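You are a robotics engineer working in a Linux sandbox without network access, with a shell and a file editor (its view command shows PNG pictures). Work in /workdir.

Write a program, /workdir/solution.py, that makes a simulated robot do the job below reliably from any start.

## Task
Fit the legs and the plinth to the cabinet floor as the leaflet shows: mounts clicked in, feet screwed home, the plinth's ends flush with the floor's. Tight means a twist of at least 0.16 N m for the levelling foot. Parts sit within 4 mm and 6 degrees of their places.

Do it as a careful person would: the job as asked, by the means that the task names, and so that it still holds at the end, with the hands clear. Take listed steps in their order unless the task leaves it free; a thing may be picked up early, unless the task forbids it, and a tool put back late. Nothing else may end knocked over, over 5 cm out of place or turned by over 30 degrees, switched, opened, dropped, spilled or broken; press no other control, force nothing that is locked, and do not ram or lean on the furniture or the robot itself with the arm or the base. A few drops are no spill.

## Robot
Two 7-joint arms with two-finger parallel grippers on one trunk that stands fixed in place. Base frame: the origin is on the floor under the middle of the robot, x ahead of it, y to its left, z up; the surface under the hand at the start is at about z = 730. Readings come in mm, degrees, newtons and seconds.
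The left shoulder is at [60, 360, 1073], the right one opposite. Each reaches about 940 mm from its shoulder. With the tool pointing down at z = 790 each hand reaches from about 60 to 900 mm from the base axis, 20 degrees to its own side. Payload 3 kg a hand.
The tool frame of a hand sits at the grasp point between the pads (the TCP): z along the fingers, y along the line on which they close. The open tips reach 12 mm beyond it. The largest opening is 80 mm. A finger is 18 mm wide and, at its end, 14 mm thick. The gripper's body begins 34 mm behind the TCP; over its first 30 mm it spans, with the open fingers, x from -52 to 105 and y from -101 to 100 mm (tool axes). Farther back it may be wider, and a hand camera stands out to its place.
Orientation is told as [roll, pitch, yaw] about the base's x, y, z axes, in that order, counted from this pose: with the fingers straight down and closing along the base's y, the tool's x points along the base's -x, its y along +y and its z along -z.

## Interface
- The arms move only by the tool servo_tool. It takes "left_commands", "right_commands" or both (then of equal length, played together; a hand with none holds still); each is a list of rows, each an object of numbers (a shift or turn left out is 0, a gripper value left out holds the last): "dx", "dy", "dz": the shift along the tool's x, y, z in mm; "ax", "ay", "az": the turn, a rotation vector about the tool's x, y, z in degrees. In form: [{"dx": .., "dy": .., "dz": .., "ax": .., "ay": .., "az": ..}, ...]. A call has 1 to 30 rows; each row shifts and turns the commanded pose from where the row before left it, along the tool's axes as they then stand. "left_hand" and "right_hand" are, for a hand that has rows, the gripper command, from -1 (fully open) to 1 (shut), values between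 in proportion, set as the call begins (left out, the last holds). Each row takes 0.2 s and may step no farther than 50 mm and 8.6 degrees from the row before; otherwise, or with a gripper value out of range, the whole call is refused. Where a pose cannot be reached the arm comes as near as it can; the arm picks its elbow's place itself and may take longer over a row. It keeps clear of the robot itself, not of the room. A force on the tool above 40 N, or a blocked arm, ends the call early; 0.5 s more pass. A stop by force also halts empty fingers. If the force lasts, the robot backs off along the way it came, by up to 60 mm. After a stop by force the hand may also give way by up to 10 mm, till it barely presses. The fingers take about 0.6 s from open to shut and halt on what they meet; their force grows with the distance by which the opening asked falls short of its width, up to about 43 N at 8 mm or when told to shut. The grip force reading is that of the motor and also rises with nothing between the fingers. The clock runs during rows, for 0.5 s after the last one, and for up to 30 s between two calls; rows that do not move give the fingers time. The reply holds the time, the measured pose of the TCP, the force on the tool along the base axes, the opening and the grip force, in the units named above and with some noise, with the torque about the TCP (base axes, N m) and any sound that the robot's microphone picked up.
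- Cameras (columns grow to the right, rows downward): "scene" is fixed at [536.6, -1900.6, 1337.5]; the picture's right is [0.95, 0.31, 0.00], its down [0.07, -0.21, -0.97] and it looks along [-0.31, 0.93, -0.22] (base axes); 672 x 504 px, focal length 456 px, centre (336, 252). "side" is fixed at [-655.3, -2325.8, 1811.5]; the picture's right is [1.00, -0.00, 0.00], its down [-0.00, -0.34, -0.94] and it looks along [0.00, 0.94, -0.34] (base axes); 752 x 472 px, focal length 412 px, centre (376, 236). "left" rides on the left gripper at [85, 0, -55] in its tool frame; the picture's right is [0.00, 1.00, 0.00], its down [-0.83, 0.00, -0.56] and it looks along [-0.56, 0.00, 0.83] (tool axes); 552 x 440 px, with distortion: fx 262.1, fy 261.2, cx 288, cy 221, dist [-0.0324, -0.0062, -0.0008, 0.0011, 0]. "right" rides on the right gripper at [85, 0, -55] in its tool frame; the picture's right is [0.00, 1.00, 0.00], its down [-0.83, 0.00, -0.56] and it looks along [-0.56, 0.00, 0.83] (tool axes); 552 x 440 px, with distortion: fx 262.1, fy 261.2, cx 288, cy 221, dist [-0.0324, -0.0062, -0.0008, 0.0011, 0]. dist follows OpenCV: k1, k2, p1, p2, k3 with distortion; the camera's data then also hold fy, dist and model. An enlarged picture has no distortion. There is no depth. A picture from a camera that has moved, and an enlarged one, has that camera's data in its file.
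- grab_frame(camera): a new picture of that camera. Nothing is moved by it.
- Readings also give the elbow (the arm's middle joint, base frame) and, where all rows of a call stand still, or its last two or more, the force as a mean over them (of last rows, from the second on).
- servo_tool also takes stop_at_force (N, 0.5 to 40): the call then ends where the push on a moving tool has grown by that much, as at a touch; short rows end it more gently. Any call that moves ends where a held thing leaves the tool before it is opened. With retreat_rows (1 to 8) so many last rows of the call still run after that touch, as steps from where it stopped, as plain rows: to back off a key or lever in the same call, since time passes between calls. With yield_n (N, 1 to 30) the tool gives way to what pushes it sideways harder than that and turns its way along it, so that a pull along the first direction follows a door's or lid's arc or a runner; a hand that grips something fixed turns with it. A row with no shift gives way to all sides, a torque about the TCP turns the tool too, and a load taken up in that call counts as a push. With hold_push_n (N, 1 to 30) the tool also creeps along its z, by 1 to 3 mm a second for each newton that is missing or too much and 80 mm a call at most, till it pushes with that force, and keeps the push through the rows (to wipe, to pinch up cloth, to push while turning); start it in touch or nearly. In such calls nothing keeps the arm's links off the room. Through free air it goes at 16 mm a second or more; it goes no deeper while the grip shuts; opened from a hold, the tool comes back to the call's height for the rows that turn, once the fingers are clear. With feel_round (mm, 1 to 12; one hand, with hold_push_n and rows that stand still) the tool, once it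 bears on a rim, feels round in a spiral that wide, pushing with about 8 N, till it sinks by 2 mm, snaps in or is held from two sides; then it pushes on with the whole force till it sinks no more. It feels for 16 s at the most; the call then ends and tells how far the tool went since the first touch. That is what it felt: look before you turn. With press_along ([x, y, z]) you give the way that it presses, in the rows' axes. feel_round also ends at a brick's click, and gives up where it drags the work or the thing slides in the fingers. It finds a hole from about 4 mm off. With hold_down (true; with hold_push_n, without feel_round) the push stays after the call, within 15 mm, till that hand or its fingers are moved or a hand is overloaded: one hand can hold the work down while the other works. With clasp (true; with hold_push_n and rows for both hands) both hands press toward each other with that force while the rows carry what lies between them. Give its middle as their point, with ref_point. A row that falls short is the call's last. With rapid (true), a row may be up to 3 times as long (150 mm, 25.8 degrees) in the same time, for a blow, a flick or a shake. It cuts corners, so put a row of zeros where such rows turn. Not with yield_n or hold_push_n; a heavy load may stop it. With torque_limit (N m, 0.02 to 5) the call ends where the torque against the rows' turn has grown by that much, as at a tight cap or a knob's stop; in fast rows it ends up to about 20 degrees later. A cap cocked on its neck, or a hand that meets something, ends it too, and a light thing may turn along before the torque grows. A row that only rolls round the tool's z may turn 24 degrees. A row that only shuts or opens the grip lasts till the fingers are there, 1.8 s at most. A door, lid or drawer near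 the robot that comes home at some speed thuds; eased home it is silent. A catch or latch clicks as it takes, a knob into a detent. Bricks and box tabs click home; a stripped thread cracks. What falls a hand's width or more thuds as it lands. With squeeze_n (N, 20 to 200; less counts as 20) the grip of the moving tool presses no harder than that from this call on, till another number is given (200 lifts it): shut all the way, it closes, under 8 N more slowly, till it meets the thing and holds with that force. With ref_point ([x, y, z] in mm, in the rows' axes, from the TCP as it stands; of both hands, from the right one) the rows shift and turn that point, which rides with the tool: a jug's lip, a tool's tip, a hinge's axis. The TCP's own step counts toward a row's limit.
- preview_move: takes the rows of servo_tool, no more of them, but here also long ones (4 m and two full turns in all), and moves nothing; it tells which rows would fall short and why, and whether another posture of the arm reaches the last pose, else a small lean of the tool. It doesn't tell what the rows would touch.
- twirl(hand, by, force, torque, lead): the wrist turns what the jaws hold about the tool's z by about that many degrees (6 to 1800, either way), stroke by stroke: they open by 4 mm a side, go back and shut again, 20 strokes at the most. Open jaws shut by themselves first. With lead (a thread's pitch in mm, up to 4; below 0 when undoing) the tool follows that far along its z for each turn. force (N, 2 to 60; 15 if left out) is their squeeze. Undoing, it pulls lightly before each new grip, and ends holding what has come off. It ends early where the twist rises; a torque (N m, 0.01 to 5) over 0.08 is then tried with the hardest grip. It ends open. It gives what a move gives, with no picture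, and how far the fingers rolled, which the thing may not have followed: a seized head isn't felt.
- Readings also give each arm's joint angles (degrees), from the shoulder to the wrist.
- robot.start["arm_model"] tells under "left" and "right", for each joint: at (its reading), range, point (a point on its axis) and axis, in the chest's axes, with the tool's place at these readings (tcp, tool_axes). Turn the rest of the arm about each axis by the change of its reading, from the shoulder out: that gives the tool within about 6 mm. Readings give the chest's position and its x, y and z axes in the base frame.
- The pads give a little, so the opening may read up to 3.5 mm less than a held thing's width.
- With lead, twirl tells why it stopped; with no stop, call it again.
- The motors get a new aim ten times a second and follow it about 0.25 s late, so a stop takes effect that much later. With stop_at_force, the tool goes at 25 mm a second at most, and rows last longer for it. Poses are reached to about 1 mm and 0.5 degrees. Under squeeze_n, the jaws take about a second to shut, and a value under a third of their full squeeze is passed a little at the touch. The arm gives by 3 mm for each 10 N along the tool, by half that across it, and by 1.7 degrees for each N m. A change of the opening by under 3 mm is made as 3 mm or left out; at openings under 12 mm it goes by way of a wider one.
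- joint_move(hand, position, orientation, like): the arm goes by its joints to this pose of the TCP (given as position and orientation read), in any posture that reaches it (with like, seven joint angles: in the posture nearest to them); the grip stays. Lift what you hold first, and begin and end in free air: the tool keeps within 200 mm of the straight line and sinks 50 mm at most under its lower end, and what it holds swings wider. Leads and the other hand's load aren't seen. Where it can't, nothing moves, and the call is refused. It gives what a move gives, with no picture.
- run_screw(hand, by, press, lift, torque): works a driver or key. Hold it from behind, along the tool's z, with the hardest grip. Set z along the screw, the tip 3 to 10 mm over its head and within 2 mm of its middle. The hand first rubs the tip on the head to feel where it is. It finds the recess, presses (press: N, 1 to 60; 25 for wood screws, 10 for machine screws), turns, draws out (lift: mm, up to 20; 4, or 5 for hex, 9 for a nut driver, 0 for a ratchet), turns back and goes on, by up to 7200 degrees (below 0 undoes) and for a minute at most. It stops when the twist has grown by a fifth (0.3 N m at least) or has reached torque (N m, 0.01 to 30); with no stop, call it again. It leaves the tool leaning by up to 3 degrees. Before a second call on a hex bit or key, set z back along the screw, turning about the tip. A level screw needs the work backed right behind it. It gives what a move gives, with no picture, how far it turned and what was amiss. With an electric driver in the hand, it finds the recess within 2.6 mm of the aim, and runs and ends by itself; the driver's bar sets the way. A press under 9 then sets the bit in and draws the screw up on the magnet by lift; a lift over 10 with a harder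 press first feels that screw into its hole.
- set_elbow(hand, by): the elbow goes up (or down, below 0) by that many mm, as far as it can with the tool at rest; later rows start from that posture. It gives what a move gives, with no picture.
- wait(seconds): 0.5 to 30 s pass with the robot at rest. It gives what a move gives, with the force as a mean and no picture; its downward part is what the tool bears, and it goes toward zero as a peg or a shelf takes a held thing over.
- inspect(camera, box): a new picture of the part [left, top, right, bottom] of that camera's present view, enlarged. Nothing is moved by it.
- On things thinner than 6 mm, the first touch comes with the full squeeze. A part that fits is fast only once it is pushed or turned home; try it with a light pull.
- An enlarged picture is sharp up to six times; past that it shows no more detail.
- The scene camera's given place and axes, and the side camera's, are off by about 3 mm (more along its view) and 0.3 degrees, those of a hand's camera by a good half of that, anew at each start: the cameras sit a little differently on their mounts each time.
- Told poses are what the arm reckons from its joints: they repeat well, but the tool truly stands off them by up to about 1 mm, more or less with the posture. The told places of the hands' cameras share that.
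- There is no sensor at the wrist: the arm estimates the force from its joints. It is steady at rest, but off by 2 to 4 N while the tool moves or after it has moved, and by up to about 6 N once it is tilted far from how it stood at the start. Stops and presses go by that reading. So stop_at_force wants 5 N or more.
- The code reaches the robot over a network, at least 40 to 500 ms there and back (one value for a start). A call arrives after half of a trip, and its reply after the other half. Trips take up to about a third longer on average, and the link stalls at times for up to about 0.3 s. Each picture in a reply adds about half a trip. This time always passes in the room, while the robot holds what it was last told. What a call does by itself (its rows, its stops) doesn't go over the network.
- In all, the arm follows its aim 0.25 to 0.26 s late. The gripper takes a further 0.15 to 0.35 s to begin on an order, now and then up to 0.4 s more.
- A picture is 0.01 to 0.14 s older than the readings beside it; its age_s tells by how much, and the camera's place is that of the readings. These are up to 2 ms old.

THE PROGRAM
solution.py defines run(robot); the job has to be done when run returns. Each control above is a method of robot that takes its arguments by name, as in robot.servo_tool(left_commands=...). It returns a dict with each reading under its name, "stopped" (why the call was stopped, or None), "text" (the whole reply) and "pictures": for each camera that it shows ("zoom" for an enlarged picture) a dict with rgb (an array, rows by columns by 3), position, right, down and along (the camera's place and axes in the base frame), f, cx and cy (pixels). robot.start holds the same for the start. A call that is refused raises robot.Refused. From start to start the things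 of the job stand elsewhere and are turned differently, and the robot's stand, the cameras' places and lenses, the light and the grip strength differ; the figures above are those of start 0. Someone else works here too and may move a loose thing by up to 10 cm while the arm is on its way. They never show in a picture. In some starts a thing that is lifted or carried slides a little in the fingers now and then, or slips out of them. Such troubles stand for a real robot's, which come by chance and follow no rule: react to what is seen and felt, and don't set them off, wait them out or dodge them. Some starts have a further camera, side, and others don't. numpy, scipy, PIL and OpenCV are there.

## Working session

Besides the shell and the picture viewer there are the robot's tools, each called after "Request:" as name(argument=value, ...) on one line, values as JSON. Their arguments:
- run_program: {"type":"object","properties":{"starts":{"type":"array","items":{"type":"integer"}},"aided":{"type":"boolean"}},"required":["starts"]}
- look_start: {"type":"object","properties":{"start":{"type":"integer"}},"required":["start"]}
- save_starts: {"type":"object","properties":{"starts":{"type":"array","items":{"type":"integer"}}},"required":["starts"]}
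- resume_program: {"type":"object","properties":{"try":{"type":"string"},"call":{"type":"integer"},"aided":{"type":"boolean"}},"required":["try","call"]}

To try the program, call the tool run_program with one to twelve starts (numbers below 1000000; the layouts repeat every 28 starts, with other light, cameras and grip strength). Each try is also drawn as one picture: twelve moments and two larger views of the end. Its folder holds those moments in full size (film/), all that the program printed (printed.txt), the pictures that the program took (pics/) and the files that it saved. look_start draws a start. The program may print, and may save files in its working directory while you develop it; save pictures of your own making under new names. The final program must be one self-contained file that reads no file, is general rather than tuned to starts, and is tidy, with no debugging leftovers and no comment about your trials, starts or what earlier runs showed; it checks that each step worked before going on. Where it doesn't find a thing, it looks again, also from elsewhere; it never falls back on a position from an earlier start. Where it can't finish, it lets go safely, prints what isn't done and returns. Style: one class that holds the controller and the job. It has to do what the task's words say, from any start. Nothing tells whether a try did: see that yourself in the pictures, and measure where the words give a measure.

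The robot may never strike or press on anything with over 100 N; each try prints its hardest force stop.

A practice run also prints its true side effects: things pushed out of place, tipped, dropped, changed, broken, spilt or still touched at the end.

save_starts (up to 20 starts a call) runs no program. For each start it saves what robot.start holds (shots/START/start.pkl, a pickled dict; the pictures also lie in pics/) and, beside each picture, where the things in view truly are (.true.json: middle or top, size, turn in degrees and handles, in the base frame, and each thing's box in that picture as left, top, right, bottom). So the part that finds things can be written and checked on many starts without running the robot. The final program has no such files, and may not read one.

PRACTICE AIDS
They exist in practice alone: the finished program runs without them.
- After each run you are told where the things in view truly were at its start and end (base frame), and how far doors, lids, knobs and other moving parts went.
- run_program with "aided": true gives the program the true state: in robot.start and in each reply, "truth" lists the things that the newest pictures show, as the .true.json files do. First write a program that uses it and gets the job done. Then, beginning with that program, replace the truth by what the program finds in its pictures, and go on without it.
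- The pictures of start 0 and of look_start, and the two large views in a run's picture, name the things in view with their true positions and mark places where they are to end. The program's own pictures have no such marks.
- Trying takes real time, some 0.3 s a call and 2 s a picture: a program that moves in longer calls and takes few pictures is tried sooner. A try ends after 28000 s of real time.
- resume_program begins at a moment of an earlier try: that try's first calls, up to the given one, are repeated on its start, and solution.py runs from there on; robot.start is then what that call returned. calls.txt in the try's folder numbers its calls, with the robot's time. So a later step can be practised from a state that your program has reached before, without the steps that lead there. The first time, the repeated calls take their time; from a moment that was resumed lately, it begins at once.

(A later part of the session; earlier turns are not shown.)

Request:
run_program(starts=[8,11,12,13,17,18,23,24,26,27], aided=true)

```text
start 8: the program ran to its end; ended at 3612 s after 1395 calls; force stops 0; side effects: none; picture: runs/044_start8/film.png
truly, at the start (base frame, mm): cabinet leg middle [410.0, -221.0, 769.0], turned 95.0 degrees; cabinet leg middle [644.0, -330.0, 769.0], turned 116.0 degrees; cabinet leg middle [725.0, -329.0, 769.0], turned 15.0 degrees; cabinet leg middle [497.0, -187.0, 769.0], turned -17.0 degrees; plinth clip middle [559.0, 503.0, 747.0], turned 119.0 degrees; plinth clip middle [442.0, 319.0, 747.0], turned -6.0 degrees; plinth board middle [762.0, 111.0, 778.0], turned -90.0 degrees; leg mount middle [574.0, 299.0, 747.0], turned -57.0 degrees; levelling foot middle [354.0, -22.0, 744.0], turned 152.0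 degrees; levelling foot middle [883.0, 40.0, 744.0], turned 7.0 degrees; leg mount middle [725.0, 533.0, 747.0], turned -107.0 degrees; levelling foot middle [431.0, 131.0, 744.0], turned -79.0 degrees; leg mount middle [768.0, 333.0, 754.0], turned -84.0 degrees; levelling foot middle [878.0, -108.0, 744.0], turned -38.0 degrees; leg board middle [661.0, -175.0, 740.0], turned -90.0 degrees; mount board middle [721.0, 372.0, 739.0], turned -84.0 degrees
truly, at the end (base frame, mm): cabinet leg middle [597.0, -12.0, 798.0], turned -179.0 degrees; cabinet leg middle [692.0, 212.0, 798.0], turned 1.0 degrees; cabinet leg middle [596.0, 212.0, 798.0], turned -179.0 degrees; cabinet leg middle [692.0, -12.0, 798.0], turned 0.0 degrees; plinth clip middle [583.0, 212.0, 776.0], turned -90.0 degrees; plinth clip middle [583.0, -12.0, 776.0], turned -90.0 degrees; plinth board middle [559.0, 99.0, 804.0], turned -90.0 degrees; leg mount middle [596.0, -12.0, 763.0], turned -90.0 degrees; levelling foot middle [597.0, -12.0, 838.0], turned 162.0 degrees; leg mount middle [691.0, -12.0, 763.0], turned -90.0 degrees; levelling foot middle [596.0, 212.0, 838.0], turned -168.0 degrees; leg mount middle [692.0, 212.0, 763.0], turned -90.0 degrees; levelling foot middle [692.0, 212.0, 838.0], turned -75.0 degrees; leg mount middle [597.0, 212.0, 763.0], turned -90.0 degrees; levelling foot middle [692.0, -12.0, 838.0], turned 24.0 degrees; electric cross screwdriver middle [641.0, 764.0, 889.0], turned 0.0 degrees
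[3612] Done.

start 11: the program ran to its end; ended at 1603 s after 814 calls; force stops 0; side effects: none; picture: runs/044_start11/film.png
truly, at the start (base frame, mm): cabinet leg middle [782.0, -443.0, 769.0], turned -28.0 degrees; cabinet leg middle [369.0, -227.0, 769.0], turned 16.0 degrees; cabinet leg middle [432.0, -121.0, 769.0], turned -119.0 degrees; cabinet leg middle [889.0, -284.0, 769.0], turned -149.0 degrees; plinth clip middle [495.0, 366.0, 747.0], turned 61.0 degrees; plinth clip middle [446.0, 252.0, 747.0], turned 59.0 degrees; plinth board middle [714.0, 23.0, 778.0], turned -90.0 degrees; leg mount middle [607.0, 444.0, 747.0], turned 109.0 degrees; levelling foot middle [393.0, 40.0, 744.0], turned 52.0 degrees; leg mount middle [536.0, 241.0, 747.0], turned -152.0 degrees; levelling foot middle [551.0, -423.0, 744.0], turned 94.0 degrees; leg mount middle [729.0, 328.0, 754.0], turned -90.0 degrees; levelling foot middle [694.0, -393.0, 744.0], turned 168.0 degrees; leg mount middle [310.0, 227.0, 747.0], turned 116.0 degrees; levelling foot middle [870.0, -39.0, 744.0], turned -117.0 degrees; leg board middle [611.0, -275.0, 740.0], turned -90.0 degrees
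truly, at the end (base frame, mm): cabinet leg middle [641.0, -113.0, 798.0], turned 0.0 degrees; cabinet leg middle [547.0, -113.0, 798.0], turned 0.0 degrees; cabinet leg middle [642.0, 111.0, 798.0], turned -89.0 degrees; cabinet leg middle [546.0, 112.0, 798.0], turned -89.0 degrees; plinth clip middle [533.0, -113.0, 776.0], turned -90.0 degrees; plinth clip middle [533.0, 111.0, 776.0], turned -90.0 degrees; plinth board middle [509.0, -1.0, 804.0], turned -90.0 degrees; levelling foot middle [641.0, -113.0, 838.0], turned 57.0 degrees; leg mount middle [641.0, -113.0, 763.0], turned 90.0 degrees; levelling foot middle [546.0, 112.0, 838.0], turned 115.0 degrees; leg mount middle [642.0, 111.0, 763.0], turned -90.0 degrees; levelling foot middle [642.0, 111.0, 838.0], turned 176.0 degrees; leg mount middle [546.0, -113.0, 763.0], turned -90.0 degrees; levelling foot middle [547.0, -113.0, 838.0], turned -22.0 degrees
truly, parts that move: way bar (green end pushed in: it drives in; red: o slides from -5 (shut) to 5 (open) mm: 5 at the start, 5 to 5 on the way, 5 at the end
[1603] Done.

start 12: the program ran to its end; ended at 2648 s after 1302 calls; force stops 0; side effects: none; picture: runs/044_start12/film.png
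truly, at the start (base frame, mm): cabinet leg middle [779.0, -266.0, 769.0], turned 180.0 degrees; cabinet leg middle [356.0, -301.0, 769.0], turned -179.0 degrees; cabinet leg middle [711.0, -285.0, 775.0], turned -90.0 degrees; cabinet leg middle [802.0, -96.0, 769.0], turned -90.0 degrees; plinth clip middle [510.0, 240.0, 747.0], turned 22.0 degrees; plinth clip middle [297.0, 269.0, 747.0], turned -19.0 degrees; plinth board middle [726.0, -74.0, 778.0], turned -89.0 degrees; leg mount middle [350.0, 8.0, 747.0], turned -127.0 degrees; levelling foot middle [850.0, -288.0, 744.0], turned -128.0 degrees; leg mount middle [836.0, -23.0, 747.0], turned 134.0 degrees; levelling foot middle [581.0, -461.0, 744.0], turned 85.0 degrees; leg mount middle [519.0, 328.0, 747.0], turned -166.0 degrees; levelling foot middle [356.0, -95.0, 744.0], turned -17.0 degrees; leg mount middle [428.0, 119.0, 747.0], turned -117.0 degrees; levelling foot middle [912.0, -131.0, 744.0], turned 116.0 degrees; mount board middle [661.0, 235.0, 739.0], turned -90.0 degrees
truly, at the end (base frame, mm): cabinet leg middle [641.0, -162.0, 798.0], turned -90.0 degrees; cabinet leg middle [546.0, 62.0, 798.0], turned -89.0 degrees; cabinet leg middle [642.0, 62.0, 798.0], turned -90.0 degrees; cabinet leg middle [546.0, -162.0, 798.0], turned 0.0 degrees; plinth clip middle [533.0, -162.0, 776.0], turned -90.0 degrees; plinth clip middle [533.0, 62.0, 776.0], turned -90.0 degrees; plinth board middle [509.0, -49.0, 804.0], turned -90.0 degrees; leg mount middle [642.0, 62.0, 763.0], turned 91.0 degrees; levelling foot middle [546.0, -162.0, 838.0], turned -119.0 degrees; leg mount middle [547.0, 62.0, 763.0], turned -90.0 degrees; levelling foot middle [641.0, -162.0, 838.0], turned 139.0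 degrees; leg mount middle [546.0, -162.0, 763.0], turned -91.0 degrees; levelling foot middle [642.0, 62.0, 838.0], turned -21.0 degrees; leg mount middle [641.0, -162.0, 763.0], turned 90.0 degrees; levelling foot middle [546.0, 62.0, 838.0], turned 6.0 degrees; electric cross screwdriver middle [591.0, 614.0, 889.0], turned 0.0 degrees
[2648] Done.

start 13: the program ran to its end; ended at 3517 s after 1861 calls; force stops 0; side effects: lg mount1 is still touched; picture: runs/044_start13/film.png
truly, at the start (base frame, mm): cabinet leg middle [567.0, -457.0, 769.0], turned 130.0 degrees; cabinet leg middle [861.0, -318.0, 769.0], turned -79.0 degrees; cabinet leg middle [844.0, -171.0, 769.0], turned 115.0 degrees; cabinet leg middle [363.0, -192.0, 769.0], turned 93.0 degrees; plinth clip middle [431.0, 173.0, 747.0], turned -125.0 degrees; plinth clip middle [413.0, -63.0, 747.0], turned -2.0 degrees; plinth board middle [726.0, -83.0, 778.0], turned -85.0 degrees; leg mount middle [418.0, 38.0, 747.0], turned 123.0 degrees; levelling foot middle [390.0, -328.0, 744.0], turned 18.0 degrees; leg mount middle [396.0, 282.0, 747.0], turned 86.0 degrees; levelling foot middle [423.0, -165.0, 744.0], turned -107.0 degrees; leg mount middle [434.0, 387.0, 747.0], turned 65.0 degrees; levelling foot middle [817.0, -245.0, 744.0], turned 104.0 degrees; leg mount middle [713.0, 183.0, 754.0], turned -96.0 degrees; levelling foot middle [721.0, -473.0, 744.0], turned 42.0 degrees; leg board middle [611.0, -325.0, 740.0], turned -90.0 degrees
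truly, at the end (base frame, mm): cabinet leg middle [567.0, -457.0, 769.0], turned 130.0 degrees; cabinet leg middle [861.0, -318.0, 769.0], turned -79.0 degrees; cabinet leg middle [399.0, 55.0, 769.0], turned -90.0 degrees; cabinet leg middle [363.0, -192.0, 769.0], turned 93.0 degrees; plinth clip middle [431.0, 172.0, 747.0], turned -125.0 degrees; plinth clip middle [413.0, -63.0, 747.0], turned -2.0 degrees; plinth board middle [726.0, -83.0, 778.0], turned -85.0 degrees; leg mount middle [154.0, 155.0, 761.0], turned 125.0 degrees; levelling foot middle [390.0, -328.0, 744.0], turned 18.0 degrees; leg mount middle [546.0, -162.0, 763.0], turned -90.0 degrees; levelling foot middle [423.0, -165.0, 745.0], turned -108.0 degrees; leg mount middle [641.0, -162.0, 763.0], turned -90.0 degrees; levelling foot middle [457.0, -143.0, 753.0], turned -87.0 degrees; leg mount middle [641.0, 62.0, 763.0], turned -90.0 degrees; levelling foot middle [721.0, -473.0, 744.0], turned 42.0 degrees; electric cross screwdriver middle [591.0, 614.0, 889.0], turned 0.0 degrees
truly, parts that move: way bar (green end pushed in: it drives in; red: o slides from -5 (shut) to 5 (open) mm: 5 at the start, 5 to 5 on the way, 5 at the end
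[3517] Not done: mount, clip, clip, leg, leg, leg, leg, foot, foot, foot, foot, plinth

start 17: the program ran to its end; ended at 4150 s after 2354 calls; force stops 0; side effects: lg mount3 on the floor; picture: runs/044_start17/film.png
truly, at the start (base frame, mm): cabinet leg middle [789.0, -121.0, 769.0], turned -94.0 degrees; cabinet leg middle [615.0, -368.0, 769.0], turned 144.0 degrees; cabinet leg middle [371.0, -110.0, 769.0], turned -94.0 degrees; cabinet leg middle [886.0, -163.0, 769.0], turned 16.0 degrees; plinth clip middle [298.0, 325.0, 747.0], turned 37.0 degrees; plinth clip middle [445.0, 223.0, 747.0], turned -98.0 degrees; plinth board middle [746.0, 57.0, 778.0], turned -90.0 degrees; leg mount middle [650.0, 498.0, 747.0], turned -92.0 degrees; levelling foot middle [424.0, 103.0, 744.0], turned 56.0 degrees; leg mount middle [625.0, 278.0, 754.0], turned -91.0 degrees; levelling foot middle [787.0, -355.0, 744.0], turned -71.0 degrees; leg mount middle [711.0, 364.0, 754.0], turned -91.0 degrees; levelling foot middle [866.0, 105.0, 744.0], turned -32.0 degrees; leg mount middle [387.0, 356.0, 747.0], turned -92.0 degrees; levelling foot middle [825.0, -271.0, 744.0], turned -161.0 degrees; mount board middle [668.0, 321.0, 739.0], turned -91.0 degrees
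truly, at the end (base frame, mm): cabinet leg middle [395.0, -12.0, 769.0], turned 55.0 degrees; cabinet leg middle [615.0, -368.0, 769.0], turned 144.0 degrees; cabinet leg middle [370.0, -111.0, 769.0], turned -94.0 degrees; cabinet leg middle [886.0, -163.0, 769.0], turned 16.0 degrees; plinth clip middle [298.0, 325.0, 747.0], turned 37.0 degrees; plinth clip middle [445.0, 223.0, 747.0], turned -98.0 degrees; plinth board middle [746.0, 57.0, 778.0], turned -90.0 degrees; leg mount middle [641.0, -62.0, 763.0], turned -90.0 degrees; levelling foot middle [421.0, 100.0, 745.0], turned 65.0 degrees; leg mount middle [546.0, -62.0, 763.0], turned -90.0 degrees; levelling foot middle [787.0, -355.0, 744.0], turned -71.0 degrees; leg mount middle [-688.0, -528.0, 21.0], turned 176.0 degrees; levelling foot middle [866.0, 105.0, 744.0], turned -32.0 degrees; leg mount middle [546.0, 162.0, 763.0], turned -90.0 degrees; levelling foot middle [825.0, -271.0, 744.0], turned -161.0 degrees; electric cross screwdriver middle [591.0, 714.0, 889.0], turned 0.0 degrees
[4150] Not done: mount, clip, clip, leg, leg, leg, leg, foot, foot, foot, foot, plinth

start 18: the program ran to its end; ended at 2238 s after 1210 calls; force stops 0; side effects: none; picture: runs/044_start18/film.png
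truly, at the start (base frame, mm): cabinet leg middle [726.0, -369.0, 769.0], turned -90.0 degrees; cabinet leg middle [804.0, -118.0, 769.0], turned 90.0 degrees; cabinet leg middle [852.0, 108.0, 769.0], turned 18.0 degrees; cabinet leg middle [855.0, -95.0, 769.0], turned 84.0 degrees; plinth clip middle [451.0, 164.0, 747.0], turned -45.0 degrees; plinth clip middle [481.0, 355.0, 747.0], turned 16.0 degrees; plinth board middle [782.0, 65.0, 778.0], turned -96.0 degrees; leg mount middle [561.0, 375.0, 747.0], turned -96.0 degrees; levelling foot middle [384.0, -93.0, 744.0], turned 180.0 degrees; leg mount middle [678.0, 287.0, 754.0], turned -94.0 degrees; levelling foot middle [862.0, -200.0, 744.0], turned 175.0 degrees; leg mount middle [451.0, 260.0, 747.0], turned -24.0 degrees; levelling foot middle [449.0, -11.0, 744.0], turned -134.0 degrees; leg mount middle [713.0, 481.0, 747.0], turned 76.0 degrees; levelling foot middle [565.0, -368.0, 744.0], turned 33.0 degrees; leg board middle [661.0, -225.0, 740.0], turned -90.0 degrees
truly, at the end (base frame, mm): cabinet leg middle [726.0, -369.0, 769.0], turned -90.0 degrees; cabinet leg middle [804.0, -118.0, 769.0], turned 90.0 degrees; cabinet leg middle [852.0, 108.0, 769.0], turned 18.0 degrees; cabinet leg middle [855.0, -95.0, 769.0], turned 84.0 degrees; plinth clip middle [451.0, 164.0, 747.0], turned -45.0 degrees; plinth clip middle [481.0, 355.0, 747.0], turned 16.0 degrees; plinth board middle [782.0, 65.0, 778.0], turned -96.0 degrees; leg mount middle [691.0, -62.0, 763.0], turned 90.0 degrees; levelling foot middle [382.0, -95.0, 745.0], turned 175.0 degrees; leg mount middle [596.0, -62.0, 763.0], turned -90.0 degrees; levelling foot middle [862.0, -200.0, 744.0], turned 175.0 degrees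; leg mount middle [596.0, 162.0, 763.0], turned -90.0 degrees; levelling foot middle [487.0, -18.0, 746.0], turned 173.0 degrees; leg mount middle [691.0, 162.0, 763.0], turned 90.0 degrees; levelling foot middle [565.0, -368.0, 744.0], turned 33.0 degrees; electric cross screwdriver middle [641.0, 714.0, 889.0], turned 0.0 degrees
[2238] Not done: mount, clip, clip, leg, leg, leg, leg, foot, foot, foot, foot, plinth

start 23: the program ran to its end; ended at 3899 s after 1960 calls; force stops 0; side effects: lg mount1 is still touched; picture: runs/044_start23/film.png
truly, at the start (base frame, mm): cabinet leg middle [798.0, -194.0, 769.0], turned 5.0 degrees; cabinet leg middle [784.0, -362.0, 769.0], turned 9.0 degrees; cabinet leg middle [843.0, -131.0, 769.0], turned -177.0 degrees; cabinet leg middle [882.0, -39.0, 769.0], turned -104.0 degrees; plinth clip middle [410.0, 323.0, 747.0], turned 136.0 degrees; plinth clip middle [486.0, 230.0, 747.0], turned 2.0 degrees; plinth board middle [762.0, 22.0, 778.0], turned -92.0 degrees; leg mount middle [505.0, 433.0, 747.0], turned 74.0 degrees; levelling foot middle [446.0, -117.0, 744.0], turned -56.0 degrees; leg mount middle [387.0, -30.0, 747.0], turned 59.0 degrees; levelling foot middle [455.0, -412.0, 744.0], turned 49.0 degrees; leg mount middle [587.0, 458.0, 747.0], turned 10.0 degrees; levelling foot middle [584.0, -379.0, 744.0], turned 119.0 degrees; leg mount middle [690.0, 443.0, 747.0], turned -104.0 degrees; levelling foot middle [402.0, -219.0, 744.0], turned -9.0 degrees; leg board middle [611.0, -275.0, 740.0], turned -90.0 degrees
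truly, at the end (base frame, mm): cabinet leg middle [798.0, -194.0, 769.0], turned 5.0 degrees; cabinet leg middle [784.0, -362.0, 769.0], turned 9.0 degrees; cabinet leg middle [843.0, -131.0, 769.0], turned -177.0 degrees; cabinet leg middle [882.0, -39.0, 769.0], turned -104.0 degrees; plinth clip middle [418.0, 323.0, 747.0], turned 136.0 degrees; plinth clip middle [486.0, 230.0, 747.0], turned 2.0 degrees; plinth board middle [762.0, 22.0, 778.0], turned -92.0 degrees; leg mount middle [174.0, 486.0, 745.0], turned 90.0 degrees; levelling foot middle [439.0, -125.0, 746.0], turned -57.0 degrees; leg mount middle [641.0, -112.0, 763.0], turned -90.0 degrees; levelling foot middle [455.0, -412.0, 744.0], turned 49.0 degrees; leg mount middle [641.0, 112.0, 763.0], turned 90.0 degrees; levelling foot middle [584.0, -379.0, 744.0], turned 119.0 degrees; leg mount middle [546.0, 112.0, 763.0], turned -90.0 degrees; levelling foot middle [399.0, -232.0, 746.0], turned -17.0 degrees; electric cross screwdriver middle [591.0, 664.0, 889.0], turned 0.0 degrees
truly, parts that move: way bar (green end pushed in: it drives in; red: o slides from -5 (shut) to 5 (open) mm: 5 at the start, 5 to 5 on the way, 5 at the end
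[3899] Not done: mount, clip, clip, leg, leg, leg, leg, foot, foot, foot, foot, plinth

start 24: the program ran to its end; ended at 3590 s after 1670 calls; force stops 0; side effects: none; picture: runs/044_start24/film.png
truly, at the start (base frame, mm): cabinet leg middle [806.0, -304.0, 769.0], turned 19.0 degrees; cabinet leg middle [841.0, -182.0, 769.0], turned -129.0 degrees; cabinet leg middle [871.0, 14.0, 769.0], turned -108.0 degrees; cabinet leg middle [713.0, -367.0, 769.0], turned 111.0 degrees; plinth clip middle [406.0, 476.0, 747.0], turned -24.0 degrees; plinth clip middle [528.0, 297.0, 747.0], turned 10.0 degrees; plinth board middle [736.0, 33.0, 778.0], turned -98.0 degrees; leg mount middle [867.0, 96.0, 747.0], turned -79.0 degrees; levelling foot middle [587.0, -407.0, 744.0], turned 168.0 degrees; leg mount middle [404.0, 255.0, 747.0], turned 117.0 degrees; levelling foot middle [443.0, 52.0, 744.0], turned 133.0 degrees; leg mount middle [644.0, 503.0, 747.0], turned -123.0 degrees; levelling foot middle [408.0, -105.0, 744.0], turned 10.0 degrees; leg mount middle [713.0, 268.0, 754.0], turned -96.0 degrees; levelling foot middle [408.0, -182.0, 744.0], turned -162.0 degrees; leg board middle [611.0, -225.0, 740.0], turned -90.0 degrees
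truly, at the end (base frame, mm): cabinet leg middle [640.0, 162.0, 798.0], turned 90.0 degrees; cabinet leg middle [546.0, 162.0, 798.0], turned 0.0 degrees; cabinet leg middle [200.0, 11.0, 747.0], turned 99.0 degrees; cabinet leg middle [545.0, -62.0, 798.0], turned 180.0 degrees; plinth clip middle [531.0, 162.0, 776.0], turned -90.0 degrees; plinth clip middle [532.0, -62.0, 776.0], turned -90.0 degrees; plinth board middle [736.0, 33.0, 778.0], turned -98.0 degrees; leg mount middle [546.0, 162.0, 763.0], turned -90.0 degrees; levelling foot middle [248.0, 22.0, 753.0], turned 69.0 degrees; leg mount middle [546.0, -62.0, 763.0], turned 90.0 degrees; levelling foot middle [443.0, 52.0, 745.0], turned 133.0 degrees; leg mount middle [641.0, -62.0, 763.0], turned -90.0 degrees; levelling foot middle [396.0, -53.0, 745.0], turned 40.0 degrees; leg mount middle [641.0, 162.0, 763.0], turned -90.0 degrees; levelling foot middle [408.0, -182.0, 744.0], turned -162.0 degrees; electric cross screwdriver middle [591.0, 714.0, 889.0], turned 0.0 degrees
truly, parts that move: way bar (green end pushed in: it drives in; red: o slides from -5 (shut) to 5 (open) mm: 5 at the start, 5 to 5 on the way, 5 at the end; electric cross screwdriver shaft turns from 0 (shut) to 360 (open) degrees: 0 at the start, 0 to 0 on the way, 0 at the end
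[3590] Not done: leg, foot, foot, foot, foot, plinth

start 26: the program ran to its end; ended at 4314 s after 2103 calls; force stops 1, the hardest at 46 N; side effects: lg mount4 is still touched; picture: runs/044_start26/film.png
truly, at the start (base frame, mm): cabinet leg middle [614.0, -130.0, 769.0], turned -91.0 degrees; cabinet leg middle [543.0, -128.0, 769.0], turned 172.0 degrees; cabinet leg middle [905.0, -85.0, 769.0], turned 98.0 degrees; cabinet leg middle [377.0, -348.0, 769.0], turned -165.0 degrees; plinth clip middle [524.0, 340.0, 747.0], turned -164.0 degrees; plinth clip middle [444.0, 354.0, 747.0], turned -2.0 degrees; plinth board middle [736.0, 48.0, 778.0], turned -92.0 degrees; leg mount middle [467.0, 456.0, 747.0], turned 39.0 degrees; levelling foot middle [419.0, -105.0, 744.0], turned -133.0 degrees; leg mount middle [423.0, 225.0, 747.0], turned -74.0 degrees; levelling foot middle [478.0, -356.0, 744.0], turned 36.0 degrees; leg mount middle [670.0, 503.0, 747.0], turned 162.0 degrees; levelling foot middle [838.0, -4.0, 744.0], turned -12.0 degrees; leg mount middle [715.0, 276.0, 754.0], turned -81.0 degrees; levelling foot middle [804.0, -335.0, 744.0], turned 180.0 degrees; leg board middle [611.0, -225.0, 740.0], turned -90.0 degrees
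truly, at the end (base frame, mm): cabinet leg middle [614.0, -130.0, 769.0], turned -91.0 degrees; cabinet leg middle [370.0, -93.0, 745.0], turned -140.0 degrees; cabinet leg middle [905.0, -85.0, 769.0], turned 98.0 degrees; cabinet leg middle [377.0, -351.0, 769.0], turned -156.0 degrees; plinth clip middle [524.0, 340.0, 747.0], turned -164.0 degrees; plinth clip middle [444.0, 354.0, 747.0], turned -2.0 degrees; plinth board middle [736.0, 48.0, 778.0], turned -92.0 degrees; leg mount middle [641.0, 162.0, 763.0], turned 90.0 degrees; levelling foot middle [424.0, -98.0, 745.0], turned 136.0 degrees; leg mount middle [546.0, -62.0, 763.0], turned -90.0 degrees; levelling foot middle [478.0, -356.0, 744.0], turned 36.0 degrees; leg mount middle [546.0, 162.0, 763.0], turned 90.0 degrees; levelling foot middle [934.0, -38.0, 746.0], turned -12.0 degrees; leg mount middle [144.0, -464.0, 761.0], turned -153.0 degrees; levelling foot middle [804.0, -335.0, 744.0], turned 180.0 degrees; electric cross screwdriver middle [591.0, 714.0, 889.0], turned 0.0 degrees
truly, parts that move: way bar (green end pushed in: it drives in; red: o slides from -5 (shut) to 5 (open) mm: 5 at the start, 5 to 5 on the way, 5 at the end; electric cross screwdriver shaft turns from 0 (shut) to 360 (open) degrees: 0 at the start, 0 to 0 on the way, 0 at the end
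[4314] Not done: mount, clip, clip, leg, leg, leg, leg, foot, foot, foot, foot, plinth

start 27: the program ran to its end; ended at 6701 s after 3238 calls; force stops 0; side effects: lg leg3 on the floor; picture: runs/044_start27/film.png
truly, at the start (base frame, mm): cabinet leg middle [855.0, 62.0, 769.0], turned 151.0 degrees; cabinet leg middle [938.0, -322.0, 769.0], turned 178.0 degrees; cabinet leg middle [889.0, -75.0, 769.0], turned -125.0 degrees; cabinet leg middle [854.0, -251.0, 769.0], turned -23.0 degrees; plinth clip middle [512.0, 156.0, 747.0], turned -170.0 degrees; plinth clip middle [468.0, 277.0, 747.0], turned 87.0 degrees; plinth board middle [786.0, -45.0, 778.0], turned -92.0 degrees; leg mount middle [441.0, 112.0, 747.0], turned -171.0 degrees; levelling foot middle [427.0, -368.0, 744.0], turned 25.0 degrees; leg mount middle [630.0, 386.0, 747.0], turned 72.0 degrees; levelling foot middle [575.0, -479.0, 744.0], turned 66.0 degrees; leg mount middle [767.0, 399.0, 747.0], turned -47.0 degrees; levelling foot middle [693.0, -461.0, 744.0], turned -10.0 degrees; leg mount middle [740.0, 164.0, 754.0], turned -93.0 degrees; levelling foot middle [448.0, -213.0, 744.0], turned 13.0 degrees; mount board middle [701.0, 210.0, 739.0], turned -93.0 degrees
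truly, at the end (base frame, mm): cabinet leg middle [691.0, -162.0, 798.0], turned -180.0 degrees; cabinet leg middle [691.0, 62.0, 798.0], turned 91.0 degrees; cabinet leg middle [420.0, 315.0, 15.0], turned -97.0 degrees; cabinet leg middle [597.0, -162.0, 798.0], turned 90.0 degrees; plinth clip middle [583.0, 62.0, 776.0], turned -90.0 degrees; plinth clip middle [583.0, -162.0, 776.0], turned -90.0 degrees; plinth board middle [786.0, -45.0, 778.0], turned -92.0 degrees; leg mount middle [691.0, -162.0, 763.0], turned 90.0 degrees; levelling foot middle [427.0, -368.0, 744.0], turned 25.0 degrees; leg mount middle [691.0, 62.0, 763.0], turned -90.0 degrees; levelling foot middle [575.0, -479.0, 744.0], turned 66.0 degrees; leg mount middle [596.0, 62.0, 763.0], turned -90.0 degrees; levelling foot middle [693.0, -461.0, 744.0], turned -10.0 degrees; leg mount middle [596.0, -162.0, 763.0], turned -90.0 degrees; levelling foot middle [448.0, -213.0, 744.0], turned 13.0 degrees; electric cross screwdriver middle [641.0, 614.0, 889.0], turned 0.0 degrees
truly, parts that move: way bar (green end pushed in: it drives in; red: o slides from -5 (shut) to 5 (open) mm: 5 at the start, 5 to 5 on the way, 5 at the end
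[6701] Not done: leg, foot, foot, foot, foot, plinth
```

```bash
cd /workdir
for s in 13 17 18 23 24 26 27; do echo "== $s"; grep -E "DROP|thud|Setback" runs/044_start$s/log.txt | grep -v "Setback: dropped" | sed -E 's/servo_tool//; s/F\[[^]]*\]//; s/ +/ /g' | cut -c1-90 | awk '{k=$0; sub(/^\[[ 0-9]*s\]/,"",k); if(k!=p) print; p=k}' | head -14; done
```

```text
== 13
[ 87s] Setback: the mount isn't between the fingers.
[ 161s] right [394.2, 194.9, 992.3] gap 80.0 thud 
[ 163s] DROP mount at [385. 148. 975.]
[ 423s] Setback: the hand has no room to put the mount in place.
[ 582s] left [311.0, 106.3, 950.0] gap 80.0 thud 
[ 584s] DROP mount at [319. 120. 950.]
[ 782s] Setback: no mount was seen.
[ 1691s] Setback: a mount isn't where it was.
[ 1846s] Setback: no mount was seen.
[ 2444s] Setback: a mount isn't where it was.
[ 2599s] Setback: no mount was seen.
[ 2779s] Setback: a mount isn't where it was.
[ 2900s] Setback: no mount was seen.
[ 3064s] right [387.8, -70.5, 950.0] gap 80.0 thud 
== 17
[ 93s] left [499.9, -9.2, 976.8] gap 79.9 thud 
[ 94s] DROP mount at [585. 140. 967.]
[ 206s] Setback: the mount isn't between the fingers.
[ 303s] left [393.9, -195.0, 992.1] gap 79.9 thud 
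[ 305s] left [393.8, -194.9, 992.1] gap 79.9 thud, thud 
[ 305s] DROP mount at [ 428. -129. 964.]
[ 590s] left [507.9, 47.9, 978.9] gap 79.9 thud 
[ 591s] DROP mount at [581. 209. 967.]
[ 794s] Setback: the mount isn't between the fingers.
[ 1027s] right [398.6, -6.5, 950.3] gap 79.9 thud 
[ 1028s] DROP mount at [403. -7. 915.]
[ 1208s] right [394.3, -7.6, 949.8] gap 79.9 thud 
[ 1209s] DROP mount at [401. -14. 950.]
[ 1402s] Setback: a mount isn't where it was.
== 18
[ 194s] Setback: the hand met something: stopped in row 5 (left hand): the held thing left
[ 264s] left [453.5, 6.8, 976.4] gap 79.7 thud 
[ 266s] DROP mount at [501. 169. 965.]
[ 519s] right [720.9, -61.0, 950.7] gap 79.7 thud 
[ 520s] DROP mount at [ 563. -130. 950.]
[ 652s] Setback: the hand has no room to put the mount in place.
[ 797s] DROP mount at [714. -61. 814.]
[ 882s] Setback: the fingers met something on the way to a mount.
== 23
[ 167s] left [424.0, -28.1, 980.1] gap 80.0 thud 
[ 169s] DROP mount at [452. 139. 969.]
[ 438s] right [331.1, -153.9, 950.2] gap 80.0 thud 
[ 439s] DROP mount at [ 341. -172. 950.]
[ 561s] right [394.4, 195.3, 991.3] gap 79.4 thud 
[ 562s] DROP mount at [399. 155. 987.]
[ 842s] Setback: no mount was seen.
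[ 1173s] Setback: the arm fell short.
[ 1438s] Setback: no mount was seen.
[ 1731s] Setback: the arm fell short.
[ 2146s] Setback: no mount was seen.
[ 3108s] Setback: no part that is needed can be gripped.
[ 3264s] Setback: no mount was seen.
[ 3346s] Setback: the arm fell short.
== 24
[ 317s] Setback: the hand met something: stopped in row 3 (left hand): the held thing left
[ 637s] DROP clip at [571. 162. 823.]
[ 1100s] DROP foot at [640. -61. 862.]
[ 1197s] Setback: the seat for a foot wasn't seen.
[ 1407s] Setback: a leg isn't in its seat.
[ 1644s] Setback: the hand met something: None.
[ 1768s] Setback: the leg isn't in the hand as it should be.
[ 2512s] right [316.6, 27.8, 950.0] gap 80.1 thud, thud 
[ 2514s] DROP leg at [315. 23. 833.]
[ 2656s] left [305.8, 56.2, 950.9] gap 79.5 thud 
[ 2659s] Setback: a leg isn't where it was.
[ 2792s] Setback: the leg isn't in the hand as it should be.
[ 3583s] left [262.0, 30.1, 949.7] gap 80.1 thud, thud 
[ 3583s] DROP leg at [261. 36. 950.]
== 26
[ 153s] Setback: the hand met something: stopped in row 5 (left hand): the force on the to
[ 377s] left [394.1, -192.3, 996.4] gap 80.0 thud 
[ 378s] DROP mount at [ 444. -121. 989.]
[ 694s] Setback: no mount was seen.
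[ 1291s] right [397.0, -213.2, 949.7] gap 80.0 thud 
[ 1293s] DROP leg at [ 426. -192. 950.]
[ 1561s] Setback: no mount was seen.
[ 2207s] Setback: the mount isn't between the fingers.
[ 2408s] Setback: no mount was seen.
[ 2816s] Setback: no part that is needed can be gripped.
[ 3029s] Setback: no mount was seen.
[ 3740s] Setback: a foot isn't where it was.
[ 4002s] Setback: no mount was seen.
== 27
[ 225s] left [721.6, 61.8, 898.8] gap 79.7 thud 
[ 227s] DROP mount at [721. 62. 951.]
[ 345s] left [719.7, 61.6, 951.0] gap 79.9 thud 
[ 346s] DROP mount at [624. -15. 962.]
[ 535s] DROP mount at [ 519. -103. 950.]
[ 720s] right [722.2, 61.1, 948.8] gap 79.9 thud 
[ 721s] DROP mount at [651. 90. 959.]
[ 822s] left [375.9, 148.4, 950.7] gap 79.9 thud 
[ 824s] DROP mount at [508. 147. 950.]
[ 1250s] right [564.8, -75.9, 950.2] gap 0.0 thud stopped in row 20 (right hand): the held
[ 1250s] Setback: the hand met something: stopped in row 20 (right hand): the held thing l
[ 1354s] right [321.6, -37.5, 949.4] gap 14.6 thud, thud stopped in row 10 (right hand): t
[ 1354s] Setback: the hand met something: stopped in row 10 (right hand): the held thing l
[ 1355s] right [321.5, -37.1, 949.7] gap 0.0 thud 
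```

```bash
cd /workdir; cat dev/lg.sh; dev/lg.sh 044_start13 55 90 170; grep -E "^ +(7[5-9]|8[0-7])\." runs/044_start13/moves.txt | cut -c1-130; echo; dev/lg.sh 044_start13 330 425 170; echo; dev/lg.sh 044_start17 150 207 170; echo;  dev/lg.sh 044_start17 740 795 170
```

```text
#!/bin/sh
# lg.sh run t0 t1 : log without survey lines
awk -v a=${2:-0} -v b=${3:-99999} '{t=$0; sub(/^\[ */,"",t); t=t+0; if(t>=a && t<=b) print}' /workdir/runs/$1/log.txt | grep -v "^\[[^]]*\] \(floor\|clip(\|foot(\|leg(\|mount(\)" | sed 's/, /,/g; s/  */ /g' | cut -c1-${4:-130}
[ 80s] f001 examine mount 0.88 d[-0.4,-0.0,0.5] r[0.4,-0.0,-0.1]
[ 87s] Setback: the mount isn't between the fingers.
   77.4   servo_tool right [418.9, 39.9, 949.2] F[-1.2, 1.3, 1.0] gap 80.0   [0.1, 0.2, 122.2] ['right_hand']
   79.8   servo_tool right [418.4, 39.3, 824.8] F[0.3, -1.0, 1.1] gap 80.0   [0.1, 0.1, 122.4] ['right_hand']
   81.5   servo_tool right [417.4, 40.3, 822.4] F[0.1, -0.7, 1.1] gap 44.0   [0.1, 0.1, 122.4] ['right_hand']
   83.0   servo_tool right [416.9, 40.1, 787.8] F[-0.4, 0.4, -0.4] gap 44.0   [0.1, 0.1, 122.4] []
   84.8   servo_tool right [417.4, 40.4, 758.1] F[-0.8, 1.0, 2.0] gap 44.0   [0.1, 0.1, 122.4] ['stop_at_force']
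   87.1   servo_tool right [417.3, 40.4, 758.0] F[-0.7, 0.8, 1.9] gap 0.0   [0.1, 0.1, 122.4] ['right_hand']

[ 330s] servo_tool left [642.7,62.0,773.0] F[0.2,-0.6,18.3] gap 30.0 snap 
[ 333s] pressed [-0.17 0.16 -0.45] [-1. -0.3 31.1] snap
[ 339s] f014 fitted mount 0.85 d[-0.3,0.6,-1.0] r[0.3,0.5,0.0]
[ 339s] pick mount [387.0,310.0,747.0] lean 26 right yaw 180 tilt 26 z 756.9 cost 5.6 real 433
[ 354s] f015 examine mount 0.92 d[-1.9,0.4,1.9] r[-0.2,0.5,-0.6] at [385.0,311.0,749.0] l26 true mount [1.0,-1.0,-2.0] l25
[ 366s] f016 pegs 0.94 0.11 mount 0.91 d[3.4,-4.5,-3.7] r[0.1,0.4,0.3]
[ 375s] f017 held mount 0.87 d[-0.1,-0.3,2.1] r[-0.0,-0.5,-0.1]
[ 375s] f018 seat floor 0.98 d[-1.5,1.4,3.9] r[0.0,-0.0,-0.1]
[ 379s] hover 0 miss [ 0.11 -0.01 0.01] [ 0.21 0.11 -0.1 ]
[ 384s] enter mount [0.42,0.45,0.49] (rim 10.6) [0.5 1.3 2.2]
[ 386s] servo_tool right [545.8,-161.4,774.4] F[-0.8,1.6,20.1] gap 30.0 snap 
[ 389s] pressed [-0.12 -0.02 -0.91] [-4.1 0.6 30.2] snap
[ 394s] f019 fitted mount 0.89 d[-0.1,-0.2,-1.5] r[0.2,0.4,0.1]
[ 394s] pick mount [494.0,299.0,747.0] lean 173 left yaw -121 tilt 33 z 755.8 cost 21.3 real 487
[ 407s] f020 examine mount 0.91 d[0.1,0.4,1.2] r[5.5,4.1,0.4] at [494.0,300.0,748.0] l180 true mount [-1.0,0.0,-1.0] l180
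[ 423s] f021 held mount 0.87 d[2.2,-2.3,1.7] r[-0.6,0.3,0.3]
[ 423s] Setback: the hand has no room to put the mount in place.

[ 161s] f003 pegs 0.09 0.93 mount 0.89 d[0.6,2.0,-0.1] r[6.0,30.5,84.4]
[ 166s] f004 held mount 0.89 d[-1.9,-0.1,-0.6] r[0.5,0.8,-0.0]
[ 166s] f005 seat floor 0.96 d[-2.1,-2.4,-0.1] r[0.0,0.0,0.3]
[ 172s] hover 2 miss [ 0.22 0.04 -0.16] [-0.19 -0. -0. ]
[ 177s] enter mount [0.38,-0.48,1.06] (rim 10.6) [-1.3 1.3 3.4]
[ 179s] servo_tool left [545.4,-63.1,773.5] F[3.4,-1.0,16.0] gap 29.9 snap 
[ 182s] pressed [-0.19 -0.57 -0.54] [-1.9 2.9 26.7] snap
[ 188s] f006 fitted mount 0.87 d[-0.0,0.2,-0.6] r[0.5,0.2,0.1]
[ 188s] pick mount [650.0,498.0,747.0] lean 0 left yaw -91 tilt 0 z 757.9 cost 0.2 real 264
[ 195s] f007 examine mount 0.33 d[11.8,-15.4,1.3] r[0.1,0.1,0.6]
[ 195s] f008 examine-all mount 0.92 d[15.3,-18.1,-0.3] r[17.0,-16.9,-85.8] at [665.0,480.0,747.0] l22 true mount [16.0,-13.0,1.0] l19
[ 206s] Setback: the mount isn't between the fingers.

[ 749s] f040 study mount 0.45 d[8.0,12.1,5.8] r[3.2,84.0,3.6] at [760.0,0.0,753.0] l97 true older [-14.0,57.0,-12.0] l0
[ 749s] f041 study mount 0.45 d[8.0,12.1,5.8] r[3.2,84.0,3.6] at [760.0,0.0,753.0] l97 true older [-14.0,57.0,-12.0] l0
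[ 767s] f042 study mount 0.45 d[8.0,12.1,5.8] r[3.2,84.0,3.6] at [760.0,0.0,753.0] l97 true board [-14.0,57.0,25.0] l0
[ 767s] f043 study mount 0.45 d[8.0,12.1,5.8] r[3.2,84.0,3.6] at [760.0,0.0,753.0] l97 true board [-14.0,57.0,25.0] l0
[ 767s] pick mount [387.0,-15.0,749.0] lean 118 right yaw 53 tilt 28 z 767.2 cost 18.9 real 944
[ 787s] f044 examine mount 0.90 d[-0.9,-1.4,1.7] r[-0.4,-0.9,0.1] at [386.0,-16.0,751.0] l118 true mount [1.0,0.0,-0.0] l118
[ 794s] Setback: the mount isn't between the fingers.
```

```bash
cd /workdir; dev/lg.sh 044_start18 790 990 150 | grep -v route | head -14; echo; dev/lg.sh 044_start24 1085 1770 140 | grep -vE "route|hover" | awk '!/study/ || NR%2' | head -60; echo; dev/lg.sh 044_start26 130 154 200
```

```text
[ 793s] f049 held mount 0.91 d[2.1,1.3,-3.5] r[0.2,0.1,0.2]
[ 793s] f050 seat floor 0.98 d[2.1,-0.3,-3.2] r[0.0,0.0,-0.1]
[ 797s] DROP mount at [714. -61. 814.]
[ 797s] Setback: dropped.
[ 832s] strays [('mount',2693,[686.0,-66.0,754.0],180),('mount',-182,[587.0,-73.0,862.0],67)]
[ 857s] f051 study mount 0.88 d[0.1,1.0,15.5] r[-54.9,-160.2,-8.3] at [686.0,-65.0,770.0] l12 true mount [0.0,-1.0,1.0] l11
[ 857s] f052 study mount 0.88 d[0.1,1.0,15.5] r[-54.9,-160.2,-8.3] at [686.0,-65.0,770.0] l12 true mount [0.0,-1.0,1.0] l11
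[ 857s] pick mount [686.0,-65.0,770.0] lean 12 right yaw 27 tilt 12 z 780.1 cost 1.5 real 1011
[ 876s] f053 examine mount 0.92 d[1.2,2.3,-2.5] r[-0.2,0.0,0.1] at [687.0,-63.0,767.0] l12 true mount [-1.0,-3.0,4.0] l11
[ 882s] Setback: the fingers met something on the way to a mount.
[ 920s] strays [('mount',2701,[686.0,-66.0,754.0],180),('mount',91,[1020.0,448.0,750.0],0),('mount',-196,[587.0,-77.0,862.0],67)]
[ 946s] f054 study mount 0.88 d[0.7,1.0,15.7] r[-55.2,-159.6,-7.7] at [686.0,-65.0,770.0] l12 true mount [-0.0,-1.0,1.0] l12
[ 946s] f055 study mount 0.88 d[0.7,1.0,15.7] r[-55.2,-159.6,-7.7] at [686.0,-65.0,770.0] l12 true mount [-0.0,-1.0,1.0] l12
[ 946s] pick mount [686.0,-65.0,770.0] lean 12 right yaw -154 tilt 12 z 780.2 cost 2.9 real 1109

[ 1094s] f105 held foot 0.75 d[0.1,1.1,0.3] r[-0.4,1.1,-0.0]
[ 1094s] f106 seat leg 0.75 d[-0.5,4.2,4.6] r[0.0,0.1,0.1]
[ 1100s] DROP foot at [640. -61. 862.]
[ 1100s] Setback: dropped.
[ 1143s] strays [('foot',499,[641.0,-62.0,846.0],16),('foot',165,[726.0,-29.0,778.0],82),('foot',147,[726.0,-41.0,786.0],82),('foot',218,[59
[ 1158s] f108 study foot 0.75 d[1.2,0.6,2.2] r[5.6,13.2,-53.4] at [642.0,-61.0,848.0] l3 true foot [-2.0,0.0,-1.0] l0
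[ 1169s] f109 fitted foot 0.63 d[-0.3,1.6,13.7] r[-1.2,-0.2,0.1]
[ 1169s] pick foot [640.0,-62.0,847.0] lean 1 left yaw -80 tilt 1 z 854.0 cost 0.5 real 1297
[ 1177s] f110 examine foot 0.67 d[1.6,-0.3,-2.2] r[0.3,-0.1,-0.4]
[ 1191s] f111 held foot 0.75 d[0.5,1.1,0.4] r[1.5,0.4,0.0]
[ 1191s] f112 seat leg 0.38 d[5.1,5.5,-7.3] r[-0.0,-0.7,-0.1]
[ 1193s] f113 held foot 0.73 d[-0.3,0.2,-0.2] r[0.1,-0.0,0.0]
[ 1193s] f114 seat leg 0.34 d[4.7,5.4,6.6] r[0.1,-0.1,-0.1]
[ 1195s] f115 held foot 0.74 d[0.5,-0.8,-0.3] r[-0.2,-0.1,0.0]
[ 1195s] f116 seat leg 0.43 d[5.2,3.4,6.2] r[0.2,-0.1,0.0]
[ 1197s] f117 held foot 0.74 d[0.3,0.2,-0.4] r[0.2,0.0,-0.0]
[ 1197s] f118 seat leg 0.43 d[5.3,4.5,6.4] r[0.2,-0.2,0.1]
[ 1197s] Setback: the seat for a foot wasn't seen.
[ 1257s] strays [('foot',1065,[296.0,-93.0,750.0],72),('foot',73,[457.0,52.0,754.0],172)]
[ 1275s] f119 study foot 0.29 d[-2.6,-1.0,10.8] r[24.7,-58.8,54.2] at [293.0,-94.0,761.0] l11 true t leg [6.0,-6.0,8.0] l0
[ 1287s] f121 study foot 0.36 d[-14.6,-8.5,20.3] r[12.6,-117.5,-111.6] at [295.0,-100.0,768.0] l91 true t leg [4.0,0.0,1.0] l0
[ 1302s] f123 study foot 0.35 d[-4.4,-10.8,21.3] r[108.6,20.9,34.7] at [611.0,245.0,770.0] l110 true mount [30.0,-83.0,-7.0] l0
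[ 1318s] f125 study foot 0.39 d[-8.4,-3.3,9.0] r[-88.6,-26.7,-122.5] at [704.0,-83.0,757.0] l62 true mount [-63.0,21.0,6.0] l0
[ 1378s] f127 study foot 0.57 d[3.3,-20.5,3.4] r[-23.0,91.2,24.6] at [755.0,109.0,751.0] l95 true board [-19.0,-76.0,27.0] l0
[ 1392s] f129 study foot 0.57 d[3.3,-20.5,3.4] r[-23.0,91.2,24.6] at [755.0,109.0,751.0] l95 true board [-19.0,-76.0,27.0] l0
[ 1403s] f131 fitted leg 0.21 d[2.0,-1.1,-11.7] r[0.6,0.1,0.1]
[ 1407s] f132 fitted leg 0.32 d[4.3,4.7,24.3] r[0.8,-0.1,0.0]
[ 1407s] Setback: a leg isn't in its seat.
[ 1454s] strays [('leg',1182,[300.0,-98.0,762.0],0),('foot',1015,[293.0,-94.0,762.0],30)]
[ 1474s] f133 study leg 0.45 d[3.4,-4.5,13.2] r[-0.5,3.1,-71.6] at [303.0,-102.0,775.0] l3 true t leg [-4.0,2.0,-6.0] l0
[ 1499s] f135 study leg 0.56 d[-0.3,-2.0,7.0] r[0.9,-0.2,-69.2] at [300.0,-100.0,769.0] l1 true t leg [-1.0,0.0,-0.0] l0
[ 1499s] strays [('foot',367,[299.0,-98.0,830.0],168)]
[ 1517s] f138 study foot 0.77 d[-0.9,-1.2,-11.6] r[121.0,-122.3,-12.0] at [298.0,-100.0,818.0] l1 true foot [1.0,-0.0,-0.0] l0
[ 1533s] f139 fitted mount 0.91 d[0.1,0.8,-0.7] r[-0.0,0.2,0.1]
[ 1533s] pick foot [407.0,-104.0,744.0] lean 0 left yaw -45 tilt 0 z 751.0 cost 0.0 real 1680
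[ 1565s] f140 examine foot 0.69 d[2.0,0.1,-1.3] r[0.0,0.1,1.1]
[ 1582s] f141 held foot 0.74 d[1.8,0.3,-1.7] r[0.4,1.7,-0.0]
[ 1592s] f142 examine foot 0.70 d[0.5,0.1,0.5] r[0.1,0.1,2.6]
[ 1592s] pick foot [298.0,-100.0,818.0] lean 0 right yaw 47 tilt 15 z 825.1 cost 1.5 real 1754
[ 1628s] f143 examine foot 0.73 d[-1.1,-0.0,0.6] r[0.2,0.0,6.5]
[ 1644s] Setback: the hand met something: None.
[ 1702s] strays [('leg',1308,[316.0,-7.0,746.0],80),('leg',1307,[316.0,-7.0,746.0],80),('leg',1319,[316.0,-8.0,746.0],80),('leg',1293,[316.0
[ 1728s] f144 study leg 0.85 d[-1.6,-3.3,1.4] r[-15.6,-54.9,9.5] at [315.0,-11.0,747.0] l82 true t leg [-1.0,1.0,-0.0] l83
[ 1728s] pick leg [315.0,-11.0,747.0] lean 82 right yaw 73 tilt 7 z 748.7 cost 5.5 real 1887
[ 1750s] f146 examine leg 0.88 d[-2.2,1.6,-0.4] r[-0.1,-2.4,-0.0] at [313.0,-9.0,747.0] l83 true t leg [1.0,-1.0,-0.0] l83
[ 1768s] f147 held leg 0.39 d[-0.9,-3.5,7.9] r[-9.3,5.5,15.2]
[ 1768s] Setback: the leg isn't in the hand as it should be.

[ 132s] f006 examine mount 0.88 d[1.0,1.9,-0.3] r[-0.1,0.0,-2.4]
[ 145s] f007 pegs 0.12 0.85 mount 0.88 d[1.8,3.6,-3.6] r[5.1,30.1,84.9]
[ 152s] f008 held mount 0.96 d[-0.0,0.7,1.2] r[-1.7,0.1,-0.0]
[ 152s] f009 seat floor 0.94 d[-0.8,-0.2,1.8] r[-0.0,-0.0,-0.4]
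[ 153s] servo_tool left [550.7,-72.9,820.6] F[0.3,0.4,-1.4] gap 29.6 stopped in row 5 (left hand): the force on the tool passed its limit at 46 N (the readings are from after the stop); the commanded 
[ 153s] Setback: the hand met something: stopped in row 5 (left hand): the force on the tool passed its limit at 46 N (the readings are from after the stop); the commanded pose is now the measured one
```

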